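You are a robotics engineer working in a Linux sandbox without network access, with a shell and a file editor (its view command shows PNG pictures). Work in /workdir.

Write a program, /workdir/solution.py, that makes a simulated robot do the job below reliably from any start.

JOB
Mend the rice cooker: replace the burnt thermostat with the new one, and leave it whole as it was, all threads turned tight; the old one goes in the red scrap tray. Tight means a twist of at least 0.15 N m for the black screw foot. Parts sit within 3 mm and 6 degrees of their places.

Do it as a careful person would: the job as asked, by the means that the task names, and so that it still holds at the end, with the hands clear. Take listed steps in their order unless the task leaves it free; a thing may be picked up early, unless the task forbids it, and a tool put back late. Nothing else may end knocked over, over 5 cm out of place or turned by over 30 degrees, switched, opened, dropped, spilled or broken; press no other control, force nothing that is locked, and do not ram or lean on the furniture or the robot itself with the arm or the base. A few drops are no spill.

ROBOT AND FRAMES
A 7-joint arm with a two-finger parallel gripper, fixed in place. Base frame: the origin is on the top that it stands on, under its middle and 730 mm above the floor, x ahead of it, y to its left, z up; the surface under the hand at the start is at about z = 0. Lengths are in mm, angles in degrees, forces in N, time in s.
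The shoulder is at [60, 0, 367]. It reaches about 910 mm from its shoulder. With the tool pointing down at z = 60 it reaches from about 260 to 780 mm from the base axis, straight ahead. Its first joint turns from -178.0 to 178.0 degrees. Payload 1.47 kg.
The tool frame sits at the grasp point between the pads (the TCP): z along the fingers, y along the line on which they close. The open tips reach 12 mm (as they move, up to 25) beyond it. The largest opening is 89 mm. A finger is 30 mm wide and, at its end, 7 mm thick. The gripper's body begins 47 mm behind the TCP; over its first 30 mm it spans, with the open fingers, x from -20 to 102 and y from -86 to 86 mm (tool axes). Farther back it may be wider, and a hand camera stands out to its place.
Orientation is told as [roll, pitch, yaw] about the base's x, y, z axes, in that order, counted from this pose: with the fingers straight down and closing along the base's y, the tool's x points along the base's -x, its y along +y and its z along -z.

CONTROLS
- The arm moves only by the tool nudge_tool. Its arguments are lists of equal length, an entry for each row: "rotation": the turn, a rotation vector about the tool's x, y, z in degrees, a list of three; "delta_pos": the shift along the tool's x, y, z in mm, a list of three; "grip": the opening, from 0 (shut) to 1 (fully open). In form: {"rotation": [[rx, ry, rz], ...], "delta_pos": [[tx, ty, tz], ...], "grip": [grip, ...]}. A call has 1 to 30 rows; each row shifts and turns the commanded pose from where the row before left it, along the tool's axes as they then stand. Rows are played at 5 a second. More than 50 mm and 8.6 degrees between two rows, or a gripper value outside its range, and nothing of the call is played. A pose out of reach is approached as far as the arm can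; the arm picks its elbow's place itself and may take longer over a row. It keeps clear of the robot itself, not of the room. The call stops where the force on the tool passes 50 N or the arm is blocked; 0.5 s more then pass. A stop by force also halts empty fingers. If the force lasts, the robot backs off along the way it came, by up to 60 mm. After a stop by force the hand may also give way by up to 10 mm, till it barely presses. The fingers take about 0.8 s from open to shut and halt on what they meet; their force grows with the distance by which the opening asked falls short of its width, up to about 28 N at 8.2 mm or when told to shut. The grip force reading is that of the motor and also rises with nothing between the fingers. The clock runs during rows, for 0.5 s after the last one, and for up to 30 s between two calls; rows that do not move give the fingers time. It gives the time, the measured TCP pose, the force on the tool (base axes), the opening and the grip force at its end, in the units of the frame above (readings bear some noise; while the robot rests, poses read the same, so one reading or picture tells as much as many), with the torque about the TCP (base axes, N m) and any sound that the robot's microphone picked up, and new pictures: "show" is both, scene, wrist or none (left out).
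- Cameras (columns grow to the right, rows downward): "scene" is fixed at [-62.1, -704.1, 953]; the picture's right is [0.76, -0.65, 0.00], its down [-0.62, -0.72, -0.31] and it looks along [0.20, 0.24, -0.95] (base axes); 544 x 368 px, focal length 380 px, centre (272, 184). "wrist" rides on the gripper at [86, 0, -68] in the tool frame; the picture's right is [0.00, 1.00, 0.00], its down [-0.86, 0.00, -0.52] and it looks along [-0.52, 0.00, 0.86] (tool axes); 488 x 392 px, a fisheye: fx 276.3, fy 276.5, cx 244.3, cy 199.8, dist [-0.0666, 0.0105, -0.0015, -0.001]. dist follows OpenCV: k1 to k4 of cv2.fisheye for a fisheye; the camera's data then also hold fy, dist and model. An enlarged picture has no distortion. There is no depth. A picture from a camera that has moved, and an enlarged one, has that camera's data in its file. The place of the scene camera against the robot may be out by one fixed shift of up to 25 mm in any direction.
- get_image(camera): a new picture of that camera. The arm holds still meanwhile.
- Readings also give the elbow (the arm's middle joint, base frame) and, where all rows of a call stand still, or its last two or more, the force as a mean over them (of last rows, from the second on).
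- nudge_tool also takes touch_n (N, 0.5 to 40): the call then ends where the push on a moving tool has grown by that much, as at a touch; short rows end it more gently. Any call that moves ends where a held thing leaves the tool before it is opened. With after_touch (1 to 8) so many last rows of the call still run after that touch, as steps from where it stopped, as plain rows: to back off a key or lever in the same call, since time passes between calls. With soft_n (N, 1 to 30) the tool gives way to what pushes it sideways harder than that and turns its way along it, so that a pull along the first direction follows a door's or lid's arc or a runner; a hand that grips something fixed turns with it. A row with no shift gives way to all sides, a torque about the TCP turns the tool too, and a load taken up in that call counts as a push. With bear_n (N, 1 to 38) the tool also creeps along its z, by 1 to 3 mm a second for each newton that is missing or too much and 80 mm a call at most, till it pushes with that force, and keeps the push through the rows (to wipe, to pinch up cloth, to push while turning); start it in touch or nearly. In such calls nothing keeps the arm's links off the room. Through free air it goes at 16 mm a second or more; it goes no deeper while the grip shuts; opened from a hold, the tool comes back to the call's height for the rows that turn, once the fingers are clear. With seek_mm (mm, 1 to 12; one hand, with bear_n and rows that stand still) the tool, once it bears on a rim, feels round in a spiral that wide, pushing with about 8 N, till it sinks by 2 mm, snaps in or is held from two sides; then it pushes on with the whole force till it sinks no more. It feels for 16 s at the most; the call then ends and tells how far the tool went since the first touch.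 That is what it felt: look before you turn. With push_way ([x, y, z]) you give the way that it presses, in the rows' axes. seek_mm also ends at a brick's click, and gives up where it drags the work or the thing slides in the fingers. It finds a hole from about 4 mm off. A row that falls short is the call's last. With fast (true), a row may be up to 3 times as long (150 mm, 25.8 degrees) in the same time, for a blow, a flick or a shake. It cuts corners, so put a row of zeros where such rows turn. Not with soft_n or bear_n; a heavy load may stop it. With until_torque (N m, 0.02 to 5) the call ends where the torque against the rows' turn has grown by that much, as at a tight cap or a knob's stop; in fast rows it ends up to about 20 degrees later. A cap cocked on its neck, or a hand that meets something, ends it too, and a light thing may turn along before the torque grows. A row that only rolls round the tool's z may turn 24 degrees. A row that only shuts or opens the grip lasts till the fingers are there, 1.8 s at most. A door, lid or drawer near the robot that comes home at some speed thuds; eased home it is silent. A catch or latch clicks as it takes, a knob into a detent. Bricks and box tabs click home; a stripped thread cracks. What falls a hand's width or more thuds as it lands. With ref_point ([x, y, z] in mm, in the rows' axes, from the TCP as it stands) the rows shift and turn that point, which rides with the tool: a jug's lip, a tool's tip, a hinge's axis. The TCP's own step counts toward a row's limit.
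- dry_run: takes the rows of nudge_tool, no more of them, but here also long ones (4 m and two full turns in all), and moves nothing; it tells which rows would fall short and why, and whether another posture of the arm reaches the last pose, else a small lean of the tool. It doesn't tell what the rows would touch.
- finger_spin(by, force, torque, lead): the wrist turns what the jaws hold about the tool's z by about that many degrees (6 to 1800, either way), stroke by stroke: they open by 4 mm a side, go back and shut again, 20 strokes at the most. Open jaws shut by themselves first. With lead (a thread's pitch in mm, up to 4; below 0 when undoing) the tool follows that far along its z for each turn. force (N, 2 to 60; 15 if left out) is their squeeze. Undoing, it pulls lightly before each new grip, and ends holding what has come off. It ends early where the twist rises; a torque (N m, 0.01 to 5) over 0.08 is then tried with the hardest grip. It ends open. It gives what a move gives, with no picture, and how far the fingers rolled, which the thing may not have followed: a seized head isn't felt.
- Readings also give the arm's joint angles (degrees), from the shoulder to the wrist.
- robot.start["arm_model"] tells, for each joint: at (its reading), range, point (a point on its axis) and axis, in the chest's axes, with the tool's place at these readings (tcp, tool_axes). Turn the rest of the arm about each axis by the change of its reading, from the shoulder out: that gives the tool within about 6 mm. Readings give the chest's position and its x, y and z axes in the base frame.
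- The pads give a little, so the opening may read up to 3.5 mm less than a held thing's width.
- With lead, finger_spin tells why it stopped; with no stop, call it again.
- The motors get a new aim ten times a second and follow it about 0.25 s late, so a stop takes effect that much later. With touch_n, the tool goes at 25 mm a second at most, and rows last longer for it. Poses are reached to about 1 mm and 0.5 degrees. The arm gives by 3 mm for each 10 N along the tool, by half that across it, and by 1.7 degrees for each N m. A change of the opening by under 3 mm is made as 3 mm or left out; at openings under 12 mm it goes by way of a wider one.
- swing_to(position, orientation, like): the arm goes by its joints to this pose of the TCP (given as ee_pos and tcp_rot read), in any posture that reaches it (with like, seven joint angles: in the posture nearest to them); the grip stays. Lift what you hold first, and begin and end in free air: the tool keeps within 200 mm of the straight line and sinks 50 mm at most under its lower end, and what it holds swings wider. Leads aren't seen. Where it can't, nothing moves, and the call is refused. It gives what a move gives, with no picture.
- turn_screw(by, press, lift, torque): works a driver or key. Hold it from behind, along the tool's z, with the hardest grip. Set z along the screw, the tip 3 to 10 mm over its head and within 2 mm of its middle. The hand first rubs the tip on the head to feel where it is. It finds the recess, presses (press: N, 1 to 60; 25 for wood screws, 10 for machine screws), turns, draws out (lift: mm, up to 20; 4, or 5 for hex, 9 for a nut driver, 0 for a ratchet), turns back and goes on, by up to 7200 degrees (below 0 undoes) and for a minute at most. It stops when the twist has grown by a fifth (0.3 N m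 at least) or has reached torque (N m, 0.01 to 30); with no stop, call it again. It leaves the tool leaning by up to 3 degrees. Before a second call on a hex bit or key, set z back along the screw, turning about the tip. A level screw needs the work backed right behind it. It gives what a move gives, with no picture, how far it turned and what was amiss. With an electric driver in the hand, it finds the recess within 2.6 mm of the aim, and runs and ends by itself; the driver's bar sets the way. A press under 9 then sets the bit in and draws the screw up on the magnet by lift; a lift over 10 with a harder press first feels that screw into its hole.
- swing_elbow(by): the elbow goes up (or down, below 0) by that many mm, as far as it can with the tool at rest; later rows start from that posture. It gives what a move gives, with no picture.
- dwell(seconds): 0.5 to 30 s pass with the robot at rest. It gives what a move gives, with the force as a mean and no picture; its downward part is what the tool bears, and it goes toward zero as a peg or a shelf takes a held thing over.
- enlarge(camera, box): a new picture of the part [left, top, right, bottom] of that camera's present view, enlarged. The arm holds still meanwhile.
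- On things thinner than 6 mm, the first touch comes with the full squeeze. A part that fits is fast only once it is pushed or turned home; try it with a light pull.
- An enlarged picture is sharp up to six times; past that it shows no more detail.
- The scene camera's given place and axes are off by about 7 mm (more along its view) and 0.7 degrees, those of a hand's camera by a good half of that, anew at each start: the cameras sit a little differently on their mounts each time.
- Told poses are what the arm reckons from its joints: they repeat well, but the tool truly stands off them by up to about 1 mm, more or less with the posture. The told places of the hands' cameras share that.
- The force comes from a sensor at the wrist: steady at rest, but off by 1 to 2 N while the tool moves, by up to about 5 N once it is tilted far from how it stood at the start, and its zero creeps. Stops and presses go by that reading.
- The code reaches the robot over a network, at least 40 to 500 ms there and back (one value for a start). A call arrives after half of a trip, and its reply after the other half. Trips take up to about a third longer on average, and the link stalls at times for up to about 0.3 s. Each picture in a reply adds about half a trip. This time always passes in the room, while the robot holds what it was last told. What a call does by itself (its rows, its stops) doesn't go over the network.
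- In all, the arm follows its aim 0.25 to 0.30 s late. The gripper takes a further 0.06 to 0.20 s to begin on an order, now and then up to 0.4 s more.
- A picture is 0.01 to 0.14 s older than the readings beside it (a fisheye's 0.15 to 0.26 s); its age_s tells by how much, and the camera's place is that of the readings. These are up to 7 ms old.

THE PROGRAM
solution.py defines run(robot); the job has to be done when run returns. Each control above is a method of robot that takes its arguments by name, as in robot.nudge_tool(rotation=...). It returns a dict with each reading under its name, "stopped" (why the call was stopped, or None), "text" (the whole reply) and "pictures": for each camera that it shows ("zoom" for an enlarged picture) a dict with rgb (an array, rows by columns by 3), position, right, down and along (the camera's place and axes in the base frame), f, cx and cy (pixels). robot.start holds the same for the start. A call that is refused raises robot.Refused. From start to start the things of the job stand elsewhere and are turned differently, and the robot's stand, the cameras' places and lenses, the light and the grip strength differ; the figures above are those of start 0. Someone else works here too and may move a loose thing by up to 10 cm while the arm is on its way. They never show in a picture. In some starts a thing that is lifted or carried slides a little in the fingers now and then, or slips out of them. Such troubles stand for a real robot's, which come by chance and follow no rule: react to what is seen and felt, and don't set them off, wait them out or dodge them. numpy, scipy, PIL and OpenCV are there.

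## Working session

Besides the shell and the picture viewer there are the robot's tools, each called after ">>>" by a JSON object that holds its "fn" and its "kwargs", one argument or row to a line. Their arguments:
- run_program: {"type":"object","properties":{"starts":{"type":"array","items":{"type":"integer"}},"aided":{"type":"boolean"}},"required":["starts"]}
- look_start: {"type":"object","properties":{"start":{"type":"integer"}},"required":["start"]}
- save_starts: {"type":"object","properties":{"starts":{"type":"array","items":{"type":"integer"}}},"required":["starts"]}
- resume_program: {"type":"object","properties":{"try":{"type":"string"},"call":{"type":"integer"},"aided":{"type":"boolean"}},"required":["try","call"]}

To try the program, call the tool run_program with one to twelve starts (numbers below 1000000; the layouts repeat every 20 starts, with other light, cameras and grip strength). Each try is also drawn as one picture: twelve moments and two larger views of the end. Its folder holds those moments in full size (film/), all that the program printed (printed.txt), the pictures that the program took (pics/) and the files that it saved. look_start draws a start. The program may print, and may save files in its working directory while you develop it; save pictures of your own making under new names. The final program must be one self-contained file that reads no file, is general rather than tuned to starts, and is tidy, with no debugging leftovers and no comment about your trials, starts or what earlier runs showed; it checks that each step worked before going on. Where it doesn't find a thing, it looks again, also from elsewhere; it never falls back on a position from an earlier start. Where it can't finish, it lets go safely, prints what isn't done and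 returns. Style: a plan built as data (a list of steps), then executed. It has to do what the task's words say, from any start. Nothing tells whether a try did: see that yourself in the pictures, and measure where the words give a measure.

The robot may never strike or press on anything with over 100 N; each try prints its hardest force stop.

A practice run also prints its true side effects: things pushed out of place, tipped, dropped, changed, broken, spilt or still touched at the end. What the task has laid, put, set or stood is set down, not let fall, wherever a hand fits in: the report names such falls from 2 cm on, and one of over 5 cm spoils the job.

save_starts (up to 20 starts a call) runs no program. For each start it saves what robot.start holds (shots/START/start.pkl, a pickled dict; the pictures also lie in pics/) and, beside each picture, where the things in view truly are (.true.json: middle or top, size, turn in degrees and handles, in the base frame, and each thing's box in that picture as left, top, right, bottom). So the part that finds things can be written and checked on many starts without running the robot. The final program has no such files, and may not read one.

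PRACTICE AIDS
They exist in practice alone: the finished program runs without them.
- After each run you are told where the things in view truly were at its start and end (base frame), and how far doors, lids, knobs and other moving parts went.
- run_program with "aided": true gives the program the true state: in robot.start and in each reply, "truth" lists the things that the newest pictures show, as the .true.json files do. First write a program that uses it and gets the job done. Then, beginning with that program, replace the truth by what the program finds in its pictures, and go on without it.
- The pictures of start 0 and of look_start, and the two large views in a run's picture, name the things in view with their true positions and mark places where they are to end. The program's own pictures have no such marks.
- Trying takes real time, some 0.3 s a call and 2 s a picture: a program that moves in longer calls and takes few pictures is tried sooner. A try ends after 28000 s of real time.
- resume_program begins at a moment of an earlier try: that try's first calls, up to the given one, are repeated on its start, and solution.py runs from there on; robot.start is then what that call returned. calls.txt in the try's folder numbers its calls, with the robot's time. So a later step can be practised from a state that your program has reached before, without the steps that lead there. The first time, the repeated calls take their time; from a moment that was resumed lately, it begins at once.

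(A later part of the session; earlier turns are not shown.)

```bash
cd /workdir && cat src/25_shapes.py src/40_bench.py; cat dev/build.sh dev/stress.py dev/sub.py
```

```text
# ---------------------------------------------------------------- the parts

# How far a part may be from a guess: three shifts and three turns.
SLIDING = np.array([3, 3, 0, 0, 0, 4])
LOOSE = np.array([1.5, 1.5, 3, 3, 3, 3])
NESTED = np.array([0.9, 0.9, 1.5, 1.5, 1.5, 3])
ON_THREAD = np.array([0.4, 0.4, 3, 0, 0, 0])
SLANTING = np.array([3, 3, 6, 12, 12, 5])
IN_FINGERS = np.array([0.6, 0.6, 2, 0.7, 1.5, 2])
SURE = 0.75     # share of the vents' edges that has to fit before the shell's height can be trusted

STUDS = [STUD_CIRCLE * heading(k)[:2] for k in (0, 120, 240)]
CLAMPS = [(x, y) for x in (-72, 72) for y in (-69, 69)]

# Upright columns (x, y, radius, top) that cover the cooker in its cradle, and what rises from its shell and its plate.
CRADLE = ([(0, 0, 88, 112), (0, 0, 75, 131), (-76, 0, 34, 80)]
          + [(x, y, 21, CLAMP_TOP) for x, y in CLAMPS]
          + [(x, y, 14, CRADLE_PLATE) for x in (-91, 91) for y in np.linspace(-82, 82, 9)]
          + [(x, y, 14, CRADLE_PLATE) for x in np.linspace(-68, 68, 7) for y in (-82, 82)])
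ON_SHELL = [(0, 0, 21, 126)] + [(x, y, 14, 131) for x, y in STUDS]
ON_PLATE = ([(x, y, radius, top) for x, y in STUDS for radius, top in ((7.5, 109), (4, 122))]
            + [(0, y, radius, top) for y in (-36, 36) for radius, top in ((5.8, 99), (3, 107))]
            + [(*90 * heading(k)[:2], 7, 89) for k in range(0, 360, 5)])
STACK = [(0, 0, 20, 86), (0, 0, 12, 97)]

# Where a fallen part may lie off the table: round a place, on levels (height, radius), among columns.
Perch = namedtuple("Perch", "place levels uprights")
PLATE_LEVELS = [(THERMOSTAT_SEAT, 8)] + [(z, 80) for z in np.linspace(HEATER_PLATE, BRIDGE_SEAT, 4)]
BENCH_LEVELS = [(z, 110) for z in (6.5, 15, 23.5, 31)]

SLOTS = [oblong(34, 48, -1, 1, 23, 1, yaw, spacing=4.5) for yaw in range(0, 360, 15)]
KNOB = (0, 0, 20.5, 23, 37)
FEET = [(x, y, 13.2, 22, 39) for x, y in STUDS]
VENTS = Shape(SLOTS, drums=[KNOB] + [(x, y, 15.5, 22, 48) for x, y in STUDS])
CLOSED_SHELL = Shape(SLOTS + [ring(13.4, z, 1, stud, 24) for stud in STUDS for z in (23.3, 38.8)], drums=[KNOB] + FEET)
STUD_TIP = Shape([ring(2.2, 10, count=24)], flanks=[(3, 1, 9, 0)])
OPEN_COOKER = Shape([ring(86.1, -1, count=60), ring(83, -1, count=60)] + [ring(7, 20.2, 0, stud, 20) for stud in STUDS],
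                    drums=[(x, y, 3, 20, 33) for x, y in STUDS])


@dataclass(frozen=True, eq=False)
class Kind:
    """A sort of part in one way of resting. Its frame is level and lies under its middle, on what bears it."""
    shape: Shape
    radius: float
    height: float
    period: float = 0           # the turn after which it looks the same; 0 for a round one
    redness: tuple = (-9, 9)    # bounds on how much redder than the table it is ...
    patches: tuple = ((0, 0, 0),)   # ... at these points
    shiny: bool = False         # whether glare can wash that colour out
    width: float = 0            # across the fingers
    opening: float = 0
    grip_height: float = 0      # of the TCP
    entry: float = 0            # how far over its seat it first meets the cooker
    stop: float = 0             # how far over its seat it comes to rest before it is turned or pressed home
    window: float = 180         # how far from the bridge's line the hand may face inside the cooker
    share: float = 0.5          # of its edges that a picture has to bear out
    doubt: float = 0            # how much better than the upright shape a picture has to bear this one out
    righting: float = 0         # if it is overturned: the hand's tilt at which it is let go to tip it up ...
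    handle: float = 0           # ... and how far from its middle it is gripped for that
    nudge: float = 0            # if it stands on edge: how far a finger has to push it toward +y to fall upright

    @property
    def yaws(self):
        """The turns at which it has to be looked for."""
        step = math.degrees(2.5 / min(self.radius, 50))
        return np.arange(0, self.period or step, step)

    def could_have(self, colours, tint):
        """Which of these colours it may show in a picture whose table has that redness."""
        red = redness(colours) - tint
        return (self.redness[0] < red) & (red < self.redness[1]) | self.shiny & (colours[..., 0] > GLARE)


FOOT = Kind(Shape([ring(13.4, 0.4, 1), ring(13.4, 15.8), ring(10.5, 19)],
                  drums=[(0, 0, 13.2, 0, 15.8), (0, 0, 10.3, 0, 19)], flanks=[(13.4, 0, 16, 1)]),
            radius=14, height=19, width=27.5, opening=38, grip_height=27.5, entry=11, stop=6, share=0.66)
SHELL = Kind(Shape(SLOTS + [ring(3.75, 23, 0, stud, 20) for stud in STUDS], drums=[KNOB]),
             radius=87, height=37, period=120, width=39.5, opening=56, grip_height=49, entry=13, share=0.6)
BRIDGE = Kind(Shape([oblong(-46, 46, -9, 9, 2), ring(3, 2, 0, (36, 0), 12), ring(3, 2, 0, (-36, 0), 12)]
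                    + [line((-32 * k, -y * k, 9), (32 * k, -y * k, 9), y < 9) for y in (7.7, 9) for k in (-1, 1)],
                    boxes=[((-32, -9, 0), (32, -7.7, 9)), ((-32, 7.7, 0), (32, 9, 9))]),
              radius=47, height=9, period=180, patches=((0, 0, 2), (-20, 0, 2), (20, 0, 2)),
              redness=(0.3, 9), shiny=True, width=18.2, opening=32, grip_height=26, entry=8, stop=1, share=0.62)
SPRING = Kind(Shape([ring(11.6, 0.5), ring(10.4, 10.9)] + [ring(11.8, z) for z in (2.5, 4.3, 6.1, 7.9, 10.6)],
                    drums=[(0, 0, 11.4, 0, 10.2)], flanks=[(11.8, 1, 10.5, 0)]),
              radius=12.5, height=12, width=25, opening=38, grip_height=26.5, entry=6, window=21, share=0.55)
TABS = [oblong(15.5, 19, -2.5, 2.5, 22, 0, yaw, spacing=1.7) for yaw in range(0, 360, 90)]
NUB = [ring(9, 22, count=24), ring(7.5, 27, count=24)]
THERMOSTAT = Kind(Shape([ring(20, 20.8), ring(19, 22)] + NUB + TABS,
                        drums=[(0, 0, 19.8, 0, 20.8), (0, 0, 8.8, 22, 25.5)], flanks=[(20, 6, 21, 0)]),
                  radius=20, height=27, period=90, patches=tuple(at(13 * heading(k), 22) for k in range(0, 360, 30)),
                  redness=(-9, 0.2), width=39.8, opening=51, grip_height=34, entry=7, window=21)
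BURNT_THERMOSTAT = replace(THERMOSTAT, redness=(0.2, 9))
TRAY = Kind(Shape([line(a, b) for x, y, z in ((55, 42.5, 24), (55, 42.5, 1)) for a, b in
                   (((-45, -y, z), (45, -y, z)), ((-45, y, z), (45, y, z)),
                    ((-x, -32, z), (-x, 32, z)), ((x, -32, z), (x, 32, z)))],
                  boxes=[((-54.5, -42, 0), (54.5, 42, 23.5))]),
            radius=66, height=25, period=180, redness=(0.45, 9),
            patches=tuple((x, y, 20) for x in (-45, 0, 45) for y in (-32, 32)), share=0.4)


def overturned(kind, shape, **changes):
    redness = kind.redness if kind is BRIDGE else (-9, 9)
    return replace(kind, shape=shape, **{"redness": redness, "doubt": 0.1, **changes})


def lying(kind, shape, middle, **changes):
    """A round part on its side, with its top toward +x; `middle` is the height of its widest stretch."""
    return overturned(kind, shape.tipped("y", 90, (-middle, 0, kind.width / 2)), height=kind.width, period=360,
                      radius=math.hypot(kind.radius, middle), righting=55, **changes)


def inverted(kind, shape, period=0, righting=55, handle=0):
    shape = shape.tipped("y", 180, (0, 0, kind.height))
    return overturned(kind, shape, period=period, righting=righting, handle=handle)


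def leaning(kind, shape, axis, degrees):
    """A part that other things hold tipped about an axis."""
    tip = turn(axis, degrees)
    _, width, height = np.abs(tip) @ [kind.width, kind.width, kind.height]
    underside = [0, 0, height / 2] - tip[:, 2] * kind.height / 2
    return overturned(kind, shape.tipped(axis, degrees, underside), width=width, height=height, period=360, share=0.58,
                      patches=tuple((x, 0, height / 2) for x in (0, -15, 15)), grip_height=height / 2 + PAD_DEPTH)


FALLEN_FOOT = Shape([ring(13.4, 0), ring(13.4, 15.8), ring(10.5, 19), ring(4.2, 0, -1, count=24)],
                    drums=FOOT.shape.drums, flanks=FOOT.shape.flanks)
FALLEN_THERMOSTAT = Shape([ring(18.8, 0), ring(20, 1.2), ring(20, 20.8)] + NUB,
                          drums=[(0, 0, 18.6, 0, 22), (0, 0, 19.8, 1.2, 20.8), (0, 0, 7.3, 22, 27)],
                          flanks=[(20, 1, 21, 0)])
FALLEN_BRIDGE = Shape([oblong(-46, 46, -9, 9, 0), ring(3, 0, 0, (36, 0), 12), ring(3, 0, 0, (-36, 0), 12)]
                      + [line((-32, y, 9), (32, y, 9)) for y in (-9, 9)]
                      + [line((x, y, 2), (x, y, 9)) for x in (-32, 32) for y in (-9, 9)]
                      + [line((x, y, 2), (1.44 * x, y, 2)) for x in (-32, 32) for y in (-9, 9)],
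                      boxes=[((-46, -8.9, 0), (46, 8.9, 2)), *BRIDGE.shape.boxes])
OVERTURNED = {
    FOOT: [lying(FOOT, FALLEN_FOOT, 8), inverted(FOOT, FALLEN_FOOT)],
    SPRING: [lying(SPRING, SPRING.shape, 6, doubt=0.04, share=0.62)],
    BRIDGE: [inverted(BRIDGE, FALLEN_BRIDGE, period=180, righting=78, handle=24),
             overturned(BRIDGE, FALLEN_BRIDGE.tipped("x", 90, (0, 4.5, 9)), height=18, period=360, width=9,
                        grip_height=37, nudge=24)],
    THERMOSTAT: [lying(THERMOSTAT, FALLEN_THERMOSTAT, 11, share=0.53), inverted(THERMOSTAT, FALLEN_THERMOSTAT)]}
LEANING = {BRIDGE: [leaning(BRIDGE, FALLEN_BRIDGE, "x", degrees) for degrees in (35, 62, 118, 145)],
           THERMOSTAT: [leaning(THERMOSTAT, FALLEN_THERMOSTAT, "y", degrees) for degrees in (35, 120, 145)]}
OVERTURNED[BURNT_THERMOSTAT], LEANING[BURNT_THERMOSTAT] = OVERTURNED[THERMOSTAT], LEANING[THERMOSTAT]


class Part:
    """A thing, how and where it was last seen, and where it sits in the cooker's frame."""

    def __init__(self, kind, seat=None):
        self.sort, self.kind, self.seat = kind, kind, seat
        self.pose = None

    @property
    def kinds(self):
        """The ways in which it can rest."""
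        return [self.sort, *OVERTURNED.get(self.sort, ())]

    @property
    def on_bench(self):
        return self.pose is not None and self.pose.place[2] < TRAY_FLOOR + 1

    def columns(self):
        """Upright columns (x, y, radius, top) that cover it."""
        if self.kind is TRAY:
            rows = [(x, y, 2, 25) for x, y in oblong(-53.5, 53.5, -41, 41, 0, spacing=5)[:, :2]]
        elif self.sort is BRIDGE:
            rows = [(x, 0, 10, 9) for x in range(-40, 41, 10)]
        elif self.kind is SHELL:
            rows = [(0, 0, 87, 23), (0, 0, 20, 37)]
        else:
            rows = [(0, 0, self.kind.radius, self.kind.height)]
        return [(*self.pose.carry([x, y, 0])[:2], radius, self.pose.place[2] + top) for x, y, radius, top in rows]


def hole_contrast(pose, view):
    """How much darker than their surroundings a picture is where a loose shell's three holes should be."""
    tones = [sample(view.tone, view.project(pose.carry([at(stud, 23), *ring(6.5, 23, 0, stud, 8)[:, :3]]))).mean(-1)
             for stud in STUDS]
    return sum(max(0, tone[1:].min() - tone[0]) for tone in tones)


def blocked(kind, pose, view):
    """Whether coils show where an upright spring would have its hole."""
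    if kind is not SPRING:
        return False
    hole, coils = (view.ripple(pose.carry(ring(radius, 6)[:, :3]), 1).mean() for radius in (2, 11))
    return hole > coils


def right_way_round(cooker, views):
    """The shell looks the same three ways round; the cradle's four black clamps tell how the inside lies."""
    tops = np.vstack([ring(9, CLAMP_TOP - SHELL_SEAT, 0, clamp, 8)[:, :3] for clamp in CLAMPS])
    return min((cooker.turned(yaw) for yaw in (0, 120, 240)),
               key=lambda pose: sum(sample(view.tone, view.project(pose.carry(tops))).mean() for view in views))


def best_fit(kind, guess, spread, view):
    """The level pose near the guess that a picture best bears out, and the share of edges that it does."""
    def refine(start):
        return fit(kind.shape, start, [view], SLIDING * [1, 1, 1, 1, 1, kind.period > 0], (2, 1, 0.6))

    starts = search(kind.shape, [view], plane(guess.place, spread, 1.5, guess.place[2]), guess.yaw + kind.yaws)
    pose, share = best_of(map(refine, starts), (guess, 0))
    if kind is SPRING:      # along the line of sight, one coil passes for the next
        sight_line = at(view.place - pose.place, 0) / max(1.0, apart(view.place, pose.place))
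        pose, share = best_of(refine(pose.moved(k * sight_line)) for k in np.linspace(-6, 6, 17))
    if kind is SHELL:
        phases = [pose.turned(yaw) for yaw in range(0, 120, 15)]
        pose, share = refine(max(phases, key=lambda phase: hole_contrast(phase, view)))
    return upright(pose.place, pose.place[2], guess.yaw + wrap(pose.yaw - guess.yaw, kind.period or 1)), share


def fallen_fits(part, perch, views, tint):
    """Fits (kind, pose, share) on every level of a perch, in every way that the part can lie or lean."""
    coiled = part.sort is SPRING
    for kind, (height, radius) in itertools.product(part.kinds + LEANING.get(part.sort, []), perch.levels):
        grid = plane(perch.place, radius, 1 if coiled else 2, height)
        free = (distances(grid, perch.place) < radius) & (gap_to(grid, perch.uprights) > 0)
        if coiled:
            ripple = free * np.min([view.ripple(grid + [0, 0, kind.height / 2], 3.5) for view in views], 0)
            starts = search(kind.shape, views, grid, kind.yaws, ripple > 0.7 * ripple.max(), 1, 12)
        else:
            starts = []
            for view in views:
                likely = free & kind.could_have(view.flatten(grid + kind.patches[0])[0], tint)
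                starts += search(kind.shape, [view], grid, kind.yaws, likely, 3, 6)
        for start, freedom in itertools.product(starts, (SLIDING, SLANTING)):
            yield kind, *fit(kind.shape, start, views, freedom)


def vent_fits(place, spread, views):
    """Fits (pose, share) of the shell at any height and slant, tried where a picture shows the most slits."""
    for view, height, slant in itertools.product(views, (30, 65, 100, 135), (0, 15, 28, 39, 50)):
        grid, shape = plane(place, spread, 2, height), VENTS.tipped("y", slant, turn("y", slant) @ [0, 0, -23])
        slits = view.slits(grid, 32)
        for start in search(shape, [view], grid, np.arange(0, 360, 3), slits > 0.93 * slits.max(), count=1):
            pose, _ = fit(VENTS, start @ shape.frame, [view], 3 * SLANTING)
            yield fit(VENTS, pose, views, SLANTING)


# ---------------------------------------------------------------- the bench


class Bench:
    """A map of the bare table, and the columns that stand on it."""
    STEP, HALF = 5.0, 1100.0

    def __init__(self):
        self.grid = plane((0, 0), self.HALF, self.STEP, 0)
        self.bare = np.zeros(self.grid.shape[:2], bool)
        self.depth, self.top = np.zeros(self.bare.shape), np.zeros(self.bare.shape)
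        self.tint = 0.0

    def add(self, view):
        table, uv = bare_table(view), view.project(self.grid)
        if table.any():
            self.tint = redness(np.median(view.smooth[table > 0], axis=0))
        near = np.linalg.norm(self.grid - view.place, axis=-1) < 2 * view.place[2]
        self.open_up(near & view.sees(uv) & (sample(table, uv) > 0))

    def know(self, xy, radius):
        """Takes a known thing off the map; its columns stand for it from now on."""
        self.open_up(distances(self.grid, xy) < radius)

    def open_up(self, cells):
        self.bare |= cells
        bare = ndimage.binary_closing(self.bare) & (np.abs(self.grid).max(-1) > STAND_HALF_WIDTH)
        self.depth = self.STEP * (ndimage.distance_transform_edt(bare) - ndimage.distance_transform_edt(~bare))
        self.top = ndimage.binary_fill_holes(bare).astype(float)

    def read(self, layer, points):
        cells = (np.asarray(points)[..., :2] + self.HALF) / self.STEP
        return ndimage.map_coordinates(layer, np.moveaxis(cells, -1, 0), order=1, mode="nearest")

    def room(self, points):
        """The distance from anything unknown; below zero inside it."""
        return self.read(self.depth, points)

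    def on_top(self, points):
        """Which points are on bare table, or have it all round them."""
        return self.read(self.top, points) > 0.5


def redness(colour):
    return np.log((colour[..., 0] + 3) / (colour[..., 2] + 3))


def gap_to(points, columns):
    """The distance of each point from the nearest of the columns."""
    x, y, radius, top = np.array(columns).T
    aside = np.hypot(points[..., None, 0] - x, points[..., None, 1] - y) - radius
    above = points[..., None, 2] - top
    outside = np.hypot(np.maximum(aside, 0), np.maximum(above, 0))
    return (outside + np.minimum(np.maximum(aside, above), 0)).min(-1)
#!/bin/bash
cd /workdir
cat src/*.py "$@" > solution.py
python -c "import ast;ast.parse(open('solution.py').read())" && wc -l solution.py


# ======== practice only: lets carried parts go, to exercise the recovery
import random as _rnd
_DROP = dict(rows=None, job=None)
_play0 = Arm.play
def _play(self, poses, **options):
    job = _DROP["job"]
    if _DROP["rows"] is None or options or not (self.held and job.carried) or len(poses) < 2:
        return _play0(self, poses, **options)
    if _DROP["rows"] >= len(poses):
        _DROP["rows"] -= len(poses)
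        return _play0(self, poses, **options)
    k, _DROP["rows"] = _DROP["rows"], None
    chunk = poses[:k + 2]
    rows = [a.inverse() @ b for a, b in zip([self.aim] + chunk, chunk)]
    wide = self.held + 7
    self.now = self.robot.nudge_tool(rotation=[Rotation.from_matrix(r.axes).as_rotvec(degrees=True).round(5).tolist() for r in rows],
        delta_pos=[r.place.round(5).tolist() for r in rows], grip=[(self.opening if i < k else wide) / FULL_OPENING for i in range(len(rows))])
    self.aim, self.held, self.opening = self.tool, None, wide
    self.rest(4)
    raise Trouble(f"LET GO at {apart(self.tool.place, job.cooker.place):.0f} from the middle, z {self.tool.place[2]:.0f}")
Arm.play = _play
def _run0(robot):
    job = _DROP["job"] = Job(robot)
    _rnd.seed(int(np.asarray(robot.start["pictures"]["wrist"]["rgb"]).sum()))
    again = [PLAN[5], PLAN[6], PLAN[9], PLAN[10]]
    steps = [(s, 0) for s in PLAN[:5]] + [(s, 0.55) for s in PLAN[5:11] + again + PLAN[11:13]]
    for (action, name), p in steps:
        _DROP["rows"] = _rnd.randint(0, 9 if action in ("take_off", "scrap") else 15) if _rnd.random() < p else None
        if not job.do(action, name):
            print("FAILED", action, name)
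            break
    _DROP["rows"] = None
    job.arm.rise(SURVEY_HEIGHT)
def sub(f,a,b):
    f='/workdir/src/'+f
    s=open(f).read(); assert s.count(a)==1,(f,a[:60],s.count(a))
    open(f,'w').write(s.replace(a,b))
def between(f,a,b,new):
    f='/workdir/src/'+f
    s=open(f).read(); assert s.count(a)==1,(f,a[:60],s.count(a))
    i=s.index(a); j=s.index(b,i)
    open(f,'w').write(s[:i]+new+s[j:])
```

```bash
cd /workdir && cat dev/debug.py | head -120; ls runs | tail -12
```

```text
# ======== development instrumentation (not part of the final program)
import pickle as _pk, time as _tm, traceback as _tb
_LOG = open("log.txt", "w")
_FITS = []
_J = {}
def _log(*a):
    print(*a, file=_LOG, flush=True)
def _f(a, n=1):
    return "[" + " ".join(f"{x:.{n}f}" for x in np.ravel(a)) + "]"
def _P(p):
    return "None" if p is None else f"{_f(p.place,2)} yaw {p.yaw:.1f} lean {p.lean:.1f}"
class _D(dict):
    def __missing__(s, k):
        return next(v for q, v in s.items() if q.shape is k.shape and q.redness == k.redness)
_KN = _D({FOOT: "foot", SHELL: "shell", BRIDGE: "bridge", SPRING: "spring", THERMOSTAT: "new", BURNT_THERMOSTAT: "burnt", TRAY: "tray"})
for _k, _vs in OVERTURNED.items():
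    for _v in _vs:
        if _k is not BURNT_THERMOSTAT:
            _KN[_v] = _KN[_k] + ("-side" if _v.nudge else "-lying" if _v.period == 360 else "-inv")
_TN = {"foot": "screw foot", "shell": "base shell", "bridge": "bridge", "spring": "spring", "new": "new thermo", "burnt": "burnt thermo", "tray": "scrap tray"}
def _truth(kn, near):
    ts = [t for t in _J.get("truth", []) if _TN[kn.split("-")[0]] in t["name"] or "-" in kn and kn[:3] == "new" and "thermo" in t["name"]]
    if not ts:
        return ""
    t = min(ts, key=lambda t: apart(t.get("centre", t.get("top")), near))
    return f"TRUE {t.get('centre', t.get('top'))} z0 {t.get('foot_top_z',[0])[0]} yaw {t['yaw']} tilt {t.get('tilt')}"
class _Rob:
    def __init__(s, r):
        s.r, s.start, s.Refused, s.n = r, r.start, r.Refused, 0
    def __getattr__(s, name):
        def call(**k):
            o = getattr(s.r, name)(**k)
            s.n += 1
            if "truth" in o:
                _J["truth"] = o["truth"]
            if "ee_pos" in o:
                extra = " ".join(l for l in o["text"].splitlines() if l.startswith("heard") or "out of reach" in l)
                j = o["joint angles"]
                _log(f"   #{s.n} {name[:5]} n{len(k.get('grip', []))} t{o['t']:.0f} p{_f(o['ee_pos'])} r{_f(o['tcp_rot'])} F{_f(o.get('mean force', o['ft_force']))} Tz{o['wrist_torque'][2]} w{o['grip_width']} g{o['gripper_force']} j3 {j[2]:.0f} j7 {j[6]:.0f}",
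                     {a: b for a, b in k.items() if a not in ("rotation", "delta_pos", "grip")} or "", (o["stopped"] or "")[:60], extra[:150])
            else:
                _log(f"   #{s.n} {name} {k.get('box','')}")
            _J["n"] = s.n
            return o
        return call
_view0 = Arm.view
def _view(self, picture):
    v = _view0(self, picture)
    v.n, v.tool, v.width, v.truth = _J.get("n", 0), self.tool, self.now["grip_width"], _J.get("truth")
    return v
Arm.view = _view
_m0 = Job.matches
def _m(self, kind, pose, share, view):
    ok = _m0(self, kind, pose, share, view)
    c = np.median(sample(view.smooth, view.project(pose.carry(kind.patches))), axis=0)
    import sys
    who = sys._getframe(1).f_code.co_name
    who = sys._getframe(2).f_code.co_name if who == "note" else who
    _log(f"  SEE {who} {_KN[kind]} #{view.n} share {share:.2f} red {redness(c) - self.bench.tint:.2f} {'ok' if ok else 'NO'} {_P(pose)}", _truth(_KN[kind], pose.place))
    _FITS.append(dict(who=who, kind=_KN[kind], n=view.n, place=pose.place, axes=pose.axes, share=share, ok=ok, width=view.width, mount=self.arm.mount, truth=view.truth, cooker=(self.cooker.place, self.cooker.axes)))
    return ok
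Job.matches = _m
def _wrap(name, after=None):
    f0 = getattr(Job, name)
    def f(self, *a, **k):
        nm = [n for n, p in self.parts.items() if any(p is x for x in a)]
        if after is None:
            _log(f" > {name} {nm}")
        before = self.hold
        r = f0(self, *a, **k)
        if after:
            after(self, r, before, *a)
        return r
    setattr(Job, name, f)
for _n in ("survey", "take_off", "scrap", "put_in", "clip_on", "screw_on", "recover", "hunt", "pick", "park", "insert", "tighten", "release", "start_thread", "screw_home", "turn_over", "make_room", "retrieve"):
    _wrap(_n)
_fit0 = fit
def fit(*a, **k):
    r = _fit0(*a, **k)
    _J.setdefault("fits", []).append((r, a[2][0]))
    del _J["fits"][:-12]
    return r
def _ch(self, r, before):
    v = _J["fits"][-1][1]
    pose = self.arm.tool @ self.hold
    kn = _KN[self.carried.kind]
    share = max(x[1] for x, w in _J["fits"] if w is v)
    d = before.inverse() @ self.hold
    _log(f"  HOLD {kn} #{v.n} share {share:.2f} hold {_f(self.hold.place,2)} change {_f(self.hold.place - before.place,2)} rot {_f(Rotation.from_matrix(self.hold.axes @ before.axes.T).as_rotvec(degrees=True))} world {_P(pose)}", _truth(kn, pose.place))
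    _FITS.append(dict(who="hold", kind=kn, n=v.n, place=pose.place, axes=pose.axes, share=share, ok=True, width=v.width, mount=self.arm.mount, truth=v.truth, before=(before.place, before.axes), tool=(self.arm.tool.place, self.arm.tool.axes)))
_wrap("check_hold", _ch)
_wrap("measure_cooker", lambda self, r, b, *a: _log(f"  COOKER {_P(self.cooker)} shares {[round(x[1], 2) for x, w in _J['fits'][-2:]]}"))
_wrap("measure_stud", lambda self, r, b, *a: _log(f"  STUD {_P(a[0].seat)} share {_J['fits'][-1][0][1]:.2f}"))
_wrap("free_spot", lambda self, r, b, *a: _log(f"  SPOT {_KN[a[0].kind]} {_f(r)}"))
_wrap("seated", lambda self, r, b, *a: _log(f"  SEATED {r} {_P(self.seat(a[0]).inverse() @ a[0].pose) if a[0].pose else ''}"))
_wrap("turning_place", lambda self, r, b, *a: _log(f"  TURNPLACE {_P(r)} roll {wrap(bearing(r.place) - r.yaw):.0f} clear", [round(self.clearance(st, hand_points(a[0].kind.opening, w), self.columns(a[0]))) for st, w in zip(tipping(a[0].kind, r), (0, 1))]))
_bf0 = best_fit
def best_fit(*a):
    r = _bf0(*a)
    _J.setdefault("bf", []).append(f"{_KN[a[0]]} {r[1]:.2f}")
    return r
_wrap("sight", lambda self, r, b, *a: _log("      alts", *_J.pop("bf")) if a[0].sort in OVERTURNED else _J.pop("bf"))
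_STATES = []
_do0 = Job.do
def _do(self, action, name):
    if self.cooker is not None:
        pp = lambda p: None if p is None else (p.place, p.axes)
        _STATES.append(dict(n=_J.get("n"), step=(action, name), mount=self.arm.mount, cooker=pp(self.cooker), ways=(0,), bare=np.packbits(self.bench.bare), tint=self.bench.tint,
            parts={k: (_KN[p.kind], pp(p.pose), pp(p.seat)) for k, p in self.parts.items()}))
        _pk.dump(_STATES, open("states.pkl", "wb"))
    return _do0(self, action, name)
Job.do = _do
def _restore(robot, st):
    r = _Rob(robot)
    r.start = r.nudge_tool(rotation=[[0, 0, 0]], delta_pos=[[0, 0, 0]], grip=[robot.start.get("grip_width", 60) / 88.7], show="wrist")
    job = Job(r); up = lambda p: None if p is None else Pose(*p)
    job.arm.opening = r.start["grip_width"]
    way = upright((0, 0), 0, st["ways"][0])
054_start303
055_start308
056_start308
057_start310
058_start316
058_start317
058_start318
058_start319
058_start321
058_start322
058_start325
058_start329
```

```bash
cd /workdir && cat src/10_view.py src/20_fit.py
```

```text
# ---------------------------------------------------------------- geometry


def turn(axis, degrees):
    return Rotation.from_euler(axis, degrees, degrees=True).as_matrix()


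def heading(degrees):
    return np.array([math.cos(math.radians(degrees)), math.sin(math.radians(degrees)), 0.0])


def wrap(angle, period=360.0):
    return (angle + period / 2) % period - period / 2


def at(xy, z):
    return np.array([xy[0], xy[1], z], float)


def apart(a, b):
    return math.hypot(a[0] - b[0], a[1] - b[1])


def distances(points, xy):
    """How far each point is from that place, seen from above."""
    return np.linalg.norm(points[..., :2] - xy[:2], axis=-1)


def sample(image, uv):
    """Bilinear look-up at an array of pixel places."""
    flat = np.clip(uv.reshape(-1, 2), -1e4, 1e4).astype(np.float32)
    count = len(flat)
    flat = np.concatenate([flat, np.zeros((-count % 1024, 2), np.float32)]).reshape(-1, 1024, 2)
    out = cv2.remap(image, flat, None, cv2.INTER_LINEAR, borderMode=cv2.BORDER_REPLICATE)
    return out.reshape(flat.shape[0] * 1024, -1)[:count].reshape(uv.shape[:-1] + image.shape[2:])


class Lens:
    """A camera at one place: maps base-frame points to pixels."""

    def __init__(self, data, size, mount=None):
        self.told_place = np.array(data["position"], float)
        self.told_axes = np.array([data["right"], data["down"], data["along"]], float).T
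        self.focal = np.array([data["f"], data.get("fy", data["f"])])
        self.centre = np.array([data["cx"], data["cy"]]) - 0.5
        self.dist = data.get("dist") if data.get("model") == "fisheye" else None
        self.size = np.array(size)
        self.remount(np.zeros(6) if mount is None else mount)

    def remount(self, mount):
        """Corrects the told pose by a shift (mm) and a turn (degrees) in the camera's axes."""
        self.place = self.told_place + self.told_axes @ mount[:3]
        self.axes = self.told_axes @ Rotation.from_rotvec(mount[3:], degrees=True).as_matrix()

    def project(self, points):
        q = (points - self.place) @ self.axes
        if self.dist is None:
            scale = 1 / np.maximum(q[..., 2], 1e-3)
        else:
            off = np.maximum(np.hypot(q[..., 0], q[..., 1]), 1e-9)
            angle = np.minimum(np.arctan2(off, q[..., 2]), 1.5)
            scale = angle * np.polyval([*self.dist[::-1], 1], angle ** 2) / off
        return q[..., :2] * scale[..., None] * self.focal + self.centre

    def inside(self, uv, rim=2):
        ok = np.all((uv > rim) & (uv < self.size - 1 - rim), axis=-1)
        if self.dist is not None:
            ok &= np.linalg.norm(uv - self.centre, axis=-1) < FISHEYE_RADIUS
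        return ok

    def pixels_per_mm(self, point):
        return self.focal[0] / np.linalg.norm(point - self.place)


class View(Lens):
    """A picture with its camera; `blind` is where the hand covers it."""

    def __init__(self, picture, mount=None, hand=()):
        self.rgb = np.asarray(picture["rgb"], np.float32)[..., :3]
        super().__init__(picture, self.rgb.shape[1::-1], mount)
        self.blind = np.zeros(self.rgb.shape[:2], np.uint8)
        for corners in hand:
            outline = cv2.convexHull(np.clip(self.project(corners), -4000, 4000).astype(np.int32))
            cv2.fillConvexPoly(self.blind, outline, 255)
        self.smooth = cv2.GaussianBlur(self.rgb, (0, 0), 1.0)
        self.tone = np.sqrt(self.smooth + 4)
        self.grain = 3 * float(np.median(np.sqrt((np.diff(self.tone, axis=1) ** 2).mean(-1)))) + 0.01

    def slack(self, point):
        """How many pixels an edge may lie off its shape."""
        return max(0.8, 0.3 * self.pixels_per_mm(point))

    def sees(self, uv):
        return self.inside(uv) & (sample(self.blind, uv) == 0)

    def flatten(self, grid):
        """The colours of a grid of base-frame points, and which of them are in sight."""
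        uv = self.project(grid)
        return sample(self.smooth, uv), self.sees(uv)

    def ripple(self, points, spread):
        """How much fine texture, such as a spring's coils, there is within that spread of each point."""
        scale, grey = self.pixels_per_mm(points.reshape(-1, 3).mean(0)), self.tone.mean(-1)
        fine = np.minimum(np.abs(grey - cv2.GaussianBlur(grey, (0, 0), 0.8 * scale)), 0.4)
        return sample(cv2.GaussianBlur(fine, (0, 0), spread * scale), self.project(points))

    def slits(self, points, spread):
        """How many thin dark marks on a plain pale ground there are within that spread of each point."""
        scale, grey = self.pixels_per_mm(points.reshape(-1, 3).mean(0)), self.rgb.mean(-1)
        thin, broad = (np.ones((2 * round(half * scale) + 1,) * 2) for half in (3, 7))
        ground = cv2.morphologyEx(grey, cv2.MORPH_CLOSE, thin)
        marks = (grey < 0.8 * ground) * (cv2.erode(ground, broad) > 0.85 * cv2.dilate(ground, broad)) * ground ** 2
        return sample(cv2.GaussianBlur(marks, (0, 0), spread * scale), self.project(points))


def plane(centre, half, step, z):
    """A level grid of points, indexed [x, y]."""
    line = np.arange(-half, half + step / 2, step)
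    x, y = np.meshgrid(centre[0] + line, centre[1] + line, indexing="ij")
    return np.dstack([x, y, np.full_like(x, z, float)])


def peaks(score, count, spacing):
    """Indices of the highest well-separated local maxima."""
    top = score == ndimage.maximum_filter(score, size=2 * int(spacing) + 1)
    found = np.argwhere(top & (score > 0))
    return [tuple(i) for i in found[np.argsort(-score[tuple(found.T)])[:count]]]


def cooker_guesses(view):
    """Places where a picture shows a pale disc with three dark feet: (match, place, yaw), best first."""
    step = 4.0
    grid = plane((0, 0), 900, step, FOOT_SEAT + 8)
    colour, seen = view.flatten(grid)
    grey = np.where(seen, np.sqrt(colour[..., :2].mean(-1)), 8).astype(np.float32)
    patch = plane((0, 0), 84, step, 0)
    disc = (np.linalg.norm(patch, axis=-1) < 82).astype(np.float32)
    count = disc.sum()
    mean = cv2.filter2D(grey, -1, disc) / count
    spread = np.sqrt(np.maximum(cv2.filter2D(grey * grey, -1, disc) / count - mean ** 2, 0)) + 0.3
    matches = []
    for yaw in range(0, 120, 6):
        feet = np.min([np.linalg.norm(patch - STUD_CIRCLE * heading(yaw + k), axis=-1) for k in (0, 120, 240)], 0)
        mask = np.clip((feet - 14) / step + 0.5, 0, 1)
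        mask = (mask - mask[disc > 0].mean()) / mask[disc > 0].std() * disc
        matches.append(cv2.filter2D(grey, -1, mask.astype(np.float32)) / count / spread)
    best = np.max(matches, 0) * seen * (mean > np.percentile(grey[seen], 40))
    return [(best[i], grid[i][:2], 6.0 * np.argmax([m[i] for m in matches])) for i in peaks(best, 3, 20)]


def bare_table(view):
    """The pixels that show bare table: the largest plain stretch, and others like it."""
    level = np.log(cv2.GaussianBlur(view.rgb, (0, 0), 1.3) + 12)
    slope = np.sqrt(sum(np.gradient(level, axis=axis) ** 2 for axis in (0, 1)).mean(-1))
    pixels = np.dstack(np.indices(slope.shape)[::-1]).astype(float)
    plain = (slope < 0.016) & view.inside(pixels) & (view.blind == 0) & (view.smooth.mean(-1) > 35)
    plain = cv2.morphologyEx(plain.astype(np.uint8), cv2.MORPH_OPEN, np.ones((5, 5), np.uint8))
    count, labels, stats, _ = cv2.connectedComponentsWithStats(plain, connectivity=4)
    if count < 2:
        return plain
    large = [k for k in 1 + np.argsort(-stats[1:, cv2.CC_STAT_AREA]) if stats[k, cv2.CC_STAT_AREA] > 2500]
    tones = [np.median(level[labels == k], axis=0) for k in large]
    alike = [k for k, tone in zip(large, tones) if np.ptp(tone - tones[0]) < 0.06 and (tone - tones[0]).mean() > -0.5]
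    return cv2.dilate(np.isin(labels, alike).astype(np.uint8), np.ones((3, 3), np.uint8))


# ---------------------------------------------------------------- fitting shapes to pictures


class Pose:
    """A place with axes."""

    def __init__(self, place, axes=np.eye(3)):
        self.place, self.axes = np.array(place, float), axes

    def __matmul__(self, other):
        return Pose(self.carry(other.place), self.axes @ other.axes)

    def carry(self, points):
        return self.place + np.asarray(points, float) @ self.axes.T

    def inverse(self):
        return Pose(-self.place @ self.axes, self.axes.T)

    def moved(self, by):
        return Pose(self.place + by, self.axes)

    def turned(self, yaw):
        return Pose(self.place, self.axes @ turn("z", yaw))

    @property
    def yaw(self):
        return math.degrees(math.atan2(self.axes[1, 0], self.axes[0, 0]))

    @property
    def lean(self):
        return math.degrees(math.acos(min(1.0, self.axes[2, 2])))


def upright(xy, z, yaw=0.0):
    return Pose(at(xy, z), turn("z", yaw))


def ring(radius, z, sign=0, centre=(0, 0), count=40):
    """Edge rows (point, direction, sign); sign 1 says that the inside is the darker."""
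    angle = np.arange(count) * 2 * math.pi / count
    cos, sin, one = np.cos(angle), np.sin(angle), np.ones(count)
    x, y = centre[0] + radius * cos, centre[1] + radius * sin
    return np.column_stack([x, y, z * one, -sin, cos, 0 * one, sign * one])


def line(start, end, sign=0, spacing=3.0):
    start, end = np.array(start, float), np.array(end, float)
    run, length = end - start, np.linalg.norm(end - start)
    count = max(1, round(length / spacing))
    return np.array([[*(start + (k + 0.5) / count * run), *run / length, sign] for k in range(count)])


def oblong(x0, x1, y0, y1, z, sign=0, yaw=0.0, spacing=3.0):
    points = np.array([[x0, y0, z], [x1, y0, z], [x1, y1, z], [x0, y1, z]]) @ turn("z", yaw).T
    return np.vstack([line(points[k - 1], points[k], sign, spacing) for k in range(4)])


class Shape:
    """A part's edges, with the upright drums (x, y, radius, low, high) and boxes that can hide them."""

    def __init__(self, edges, drums=(), boxes=(), flanks=(), frame=Pose((0, 0, 0))):
        self.edges, self.drums, self.boxes, self.flanks, self.frame = np.vstack(edges), drums, boxes, flanks, frame

    def tipped(self, axis, degrees, underside):
        """The same shape tipped about an axis, with the middle of its underside at that place."""
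        return Shape([self.edges], self.drums, self.boxes, self.flanks, Pose(underside, turn(axis, degrees)))

    def seen_from(self, eye):
        rows, eye = [self.edges], self.frame.inverse().carry(eye)
        for radius, low, high, sign in self.flanks:
            if math.hypot(*eye[:2]) > 1.5 * radius:
                toward = math.degrees(math.atan2(eye[1], eye[0]))
                aside = math.degrees(math.acos(radius / math.hypot(*eye[:2])))
                left, right = radius * heading(toward - aside), radius * heading(toward + aside)
                rows += [line(at(left, high), at(left, low), sign), line(at(right, low), at(right, high), sign)]
        rows = np.vstack(rows)
        ray = eye - rows[:, :3]
        ray /= np.linalg.norm(ray, axis=1, keepdims=True)
        probe = rows[:, None, :3] + ray[:, None] * np.geomspace(1, 40, 14)[:, None]
        hidden = np.zeros(probe.shape[:2], bool)
        for x, y, radius, low, high in self.drums:
            hidden |= (distances(probe, (x, y)) < radius) & (low < probe[..., 2]) & (probe[..., 2] < high)
        for low, high in self.boxes:
            hidden |= np.all((probe > low) & (probe < high), axis=-1)
        rows = rows[~hidden.any(1)]
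        return np.column_stack([self.frame.carry(rows[:, :3]), rows[:, 3:6] @ self.frame.axes.T, rows[:, 6]])


def trace(rows, pose, view):
    """Where edges fall in a picture, and their normals there (toward the brighter side)."""
    uv = view.project(pose.carry(rows[:, :3]))
    along = view.project(pose.carry(rows[:, :3] + 0.1 * rows[:, 3:6])) - uv
    along /= np.linalg.norm(along, axis=1, keepdims=True) + 1e-9
    return uv, np.column_stack([-along[:, 1], along[:, 0]])


def nearest_edges(shape, pose, view, reach):
    """Matches the shape's edges with the picture's, up to `reach` mm away."""
    rows = shape.seen_from(pose.inverse().carry(view.place))
    uv, normal = trace(rows, pose, view)
    span = max(2.5, reach * view.pixels_per_mm(pose.place))
    offsets = np.arange(-math.ceil(span) - 1, math.ceil(span) + 1.1, 0.5)
    across = uv[:, None] + offsets[:, None] * normal[:, None]
    keep = view.sees(across).all(1)
    rows, uv, normal, across = rows[keep], uv[keep], normal[keep], across[keep]
    if not len(rows):
        return rows[:, :3], uv, normal, np.zeros(0)
    side = 1.5 * normal[:, None, ::-1] * [1, -1]
    profile = sum(sample(view.tone, across + k * side) for k in (-1, 0, 1)) / 3
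    slope = profile[:, 2:] - profile[:, :-2]
    steep = np.sqrt((slope ** 2).mean(-1)) * (rows[:, 6:7] * slope.sum(-1) >= 0)
    crest = (steep[:, 1:-1] >= steep[:, :-2]) & (steep[:, 1:-1] > steep[:, 2:])
    merit = crest * np.sqrt(steep[:, 1:-1]) * np.exp(-(offsets[2:-2] / span) ** 2)
    best, each = merit.argmax(1), np.arange(len(rows))
    before, top, after = (steep[each, best + k] for k in range(3))
    offset = offsets[best + 2] + np.clip(0.25 * (after - before) / (2 * top - before - after + 1e-6), -0.5, 0.5)
    weight = crest[each, best] * top ** 2 / (top ** 2 + view.grain ** 2)
    return rows[:, :3], uv + offset[:, None] * normal, normal, weight


def fit(shape, pose, views, freedom, reaches=(3, 2, 1, 0.6), frame=np.eye(3)):
    """Refines a pose; `freedom` is the likely error of its shift and turn along the frame's axes.

    Returns the pose and the share of its edges that the pictures bear out.
    """
    freedom = np.array(freedom, float)
    free = freedom > 0

    def apply(x):
        change = np.zeros(6)
        change[free] = x * freedom[free]
        turned = Rotation.from_rotvec(frame @ change[3:], degrees=True).as_matrix()
        return Pose(pose.place + frame @ change[:3], turned @ pose.axes)

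    def gaps(x):
        trial = apply(x)
        return np.concatenate([((view.project(trial.carry(points)) - found) * normal).sum(1) / view.slack(trial.place)
                               for view, (points, found, normal, _) in zip(views, matches)])

    x = np.zeros(free.sum())
    for reach in reaches:
        matches = [nearest_edges(shape, apply(x), view, reach) for view in views]
        weights = np.concatenate([match[3] for match in matches])
        if len(weights) < 12:
            return pose, 0.0
        for width in (3 * reach, 2 * reach, 1.5 * reach, 1.5 * reach):
            gap = gaps(x)
            slopes = np.column_stack([(gaps(x + step) - gap) / 0.01 for step in 0.01 * np.eye(len(x))])
            trust = 0.5 * weights / (1 + (gap / max(1.0, width)) ** 2) ** 2
            x -= np.linalg.solve(slopes.T @ (trust[:, None] * slopes) + np.eye(len(x)), slopes.T @ (trust * gap) + x)
    share = float(np.mean(weights * (np.abs(gaps(x)) < 1.3)))
    return apply(x), share


def best_of(fits, default=None):
    """Of several (pose, share), the one that is best borne out."""
    return max(fits, key=lambda result: result[1], default=default)


def agreement(shape, view, grid, yaws, allowed):
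    """How much a picture's edges run like the shape's, for each yaw and each allowed place of a level grid."""
    step, scores = grid[1, 0, 0] - grid[0, 0, 0], np.zeros((len(yaws),) + grid.shape[:2])
    allowed = allowed & view.inside(view.project(grid), -60)
    if not allowed.any():
        return scores
    blur = max(1.0, 0.55 * step * view.pixels_per_mm(grid[allowed].mean(0)))
    down, right = np.gradient(cv2.GaussianBlur(np.sqrt(view.rgb + 4), (0, 0), blur) * blur, axis=(0, 1))
    xx, yy, xy = (right * right).mean(-1), (down * down).mean(-1), (right * down).mean(-1)
    field = np.dstack([xx - yy, 2 * xy]) / (xx + yy + 0.012)[..., None] * (view.blind == 0)[..., None]
    field = np.pad(field[1:-1, 1:-1], ((1, 1), (1, 1), (0, 0))).astype(np.float32)
    side = max(1, round(70 / step))
    for i, j in itertools.product(range(0, grid.shape[0], side), range(0, grid.shape[1], side)):
        tile = slice(i, i + side), slice(j, j + side)
        places = grid[tile][allowed[tile]]
        for score, yaw in zip(scores, yaws if len(places) else ()):
            pose = Pose(places.mean(0), turn("z", yaw))
            rows = shape.seen_from(pose.inverse().carry(view.place))
            rows = rows[::math.ceil(len(rows) / 110)]
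            nx, ny = trace(rows, pose, view)[1].T
            found = sample(field, view.project(places[:, None] + rows[:, :3] @ pose.axes.T))
            score[tile][allowed[tile]] = (found[..., 0] * (nx * nx - ny * ny) + found[..., 1] * 2 * nx * ny).mean(1)
    return scores


def search(shape, views, grid, yaws, likely=1.0, spacing=2, count=3):
    """The upright poses on a level grid that agree best with the pictures."""
    scores = sum(agreement(shape, view, grid, yaws, likely > 0) for view in views)
    found = peaks(scores.max(0) * likely, count, spacing)
    return [Pose(grid[i, j], turn("z", yaws[scores[:, i, j].argmax()])) for i, j in found]


def calibrate(shape, poses, views):
    """From the poses that the shell seemed to have in several views: the camera's mount, the shell's one pose, and
    how far the views still disagree. A roll of the camera looks just like a turn of the shell, so it stays as told.
    """
    points = shape.edges[::9, :3]
    seemed = [view.project(pose.carry(points)) for pose, view in zip(poses, views)]

    def unpack(x):
        return np.append(x[:5], 0), upright(x[5:7], SHELL_SEAT, x[7])

    def gaps(x):
        mount, pose = unpack(x)
        for view in views:
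            view.remount(mount)
        return np.concatenate([(view.project(pose.carry(points)) - uv).ravel() / view.pixels_per_mm(pose.place)
                               for view, uv in zip(views, seemed)])

    solved = least_squares(gaps, [0] * 5 + [*poses[0].place[:2], poses[0].yaw])
    return *unpack(solved.x), np.abs(solved.fun).max()
```

```bash
cd /workdir && grep -h "SEE" runs/05[2-8]*/log.txt | grep "bridge" | grep " ok " | awk '{ if ($8>=0.85) print $2,$3,$6,$8 }' | sort | uniq -c | sort -k5 | tail -40; sed -n 120,200p dev/debug.py
```

```text
      1 sight bridge-side 0.65 1.35
      1 sight bridge-side 0.63 1.41
      1 sight bridge-side 0.64 1.54
    way = upright((0, 0), 0, st["ways"][0])
    job.arm.mount, job.cooker, job.bench.tint = st["mount"], up(st["cooker"]) @ way, st["tint"]
    job.bench.open_up(np.unpackbits(st["bare"])[:job.bench.bare.size].reshape(job.bench.bare.shape) > 0)
    for k, (kn, pose, seat) in st["parts"].items():
        p = job.parts[k]; p.pose, p.seat = up(pose), seat and way.inverse() @ up(seat); p.kind = {v: q for q, v in _KN.items()}[kn]
    return job
_print0 = print
def _pr(*a, **k):
    _print0(*a, **k)
    if "file" not in k:
        _print0("!!", *a, file=_LOG, flush=True)
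print = _pr
_run0 = run
def run(robot):
    t0 = _tm.process_time()
    try:
        _run0(_Rob(robot))
    except Exception:
        print(_tb.format_exc()[-900:])
    print("cpu", round(_tm.process_time() - t0))
    _pk.dump(_FITS, open("fits.pkl", "wb"))
_vf0 = vent_fits
def vent_fits(place, spread, views):
    t0 = _tm.process_time()
    r = list(_vf0(place, spread, views))
    b = best_of(r, (None, 0))
    _log(f"  VENTS #{views[0].n} #{views[1].n} n {len(r)} cpu {_tm.process_time() - t0:.0f} share {b[1]:.2f} mid {_f(b[0].carry([0, 0, 18])) if b[0] else ''} {_P(b[0])}", _truth("shell", place))
    _FITS.append(dict(who="vents", kind="shell", n=views[1].n, place=place, spread=spread, share=b[1], mount=_J["arm"].mount, truth=views[1].truth))
    return r
_ai0 = Arm.__init__
def _ai(self, robot):
    _ai0(self, robot)
    _J["arm"] = self
Arm.__init__ = _ai
_wrap("drag")
_wrap("cramped_grasp", lambda self, r, b, *a: r[0] and _log(f"  CRAMPED {_f(r[0].place)} face {r[0].face:.0f} tilt {r[0].tilt} width {r[1]:.1f} clear {self.clearance(r[0], hand_points(r[1] + NARROW_GAP), a[1]):.1f}"))
for _k, _vs in LEANING.items():
    for _i, _v in enumerate(_vs):
        if _k is not BURNT_THERMOSTAT:
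            _KN[_v] = _KN[_k] + f"-lean{_i}"
```

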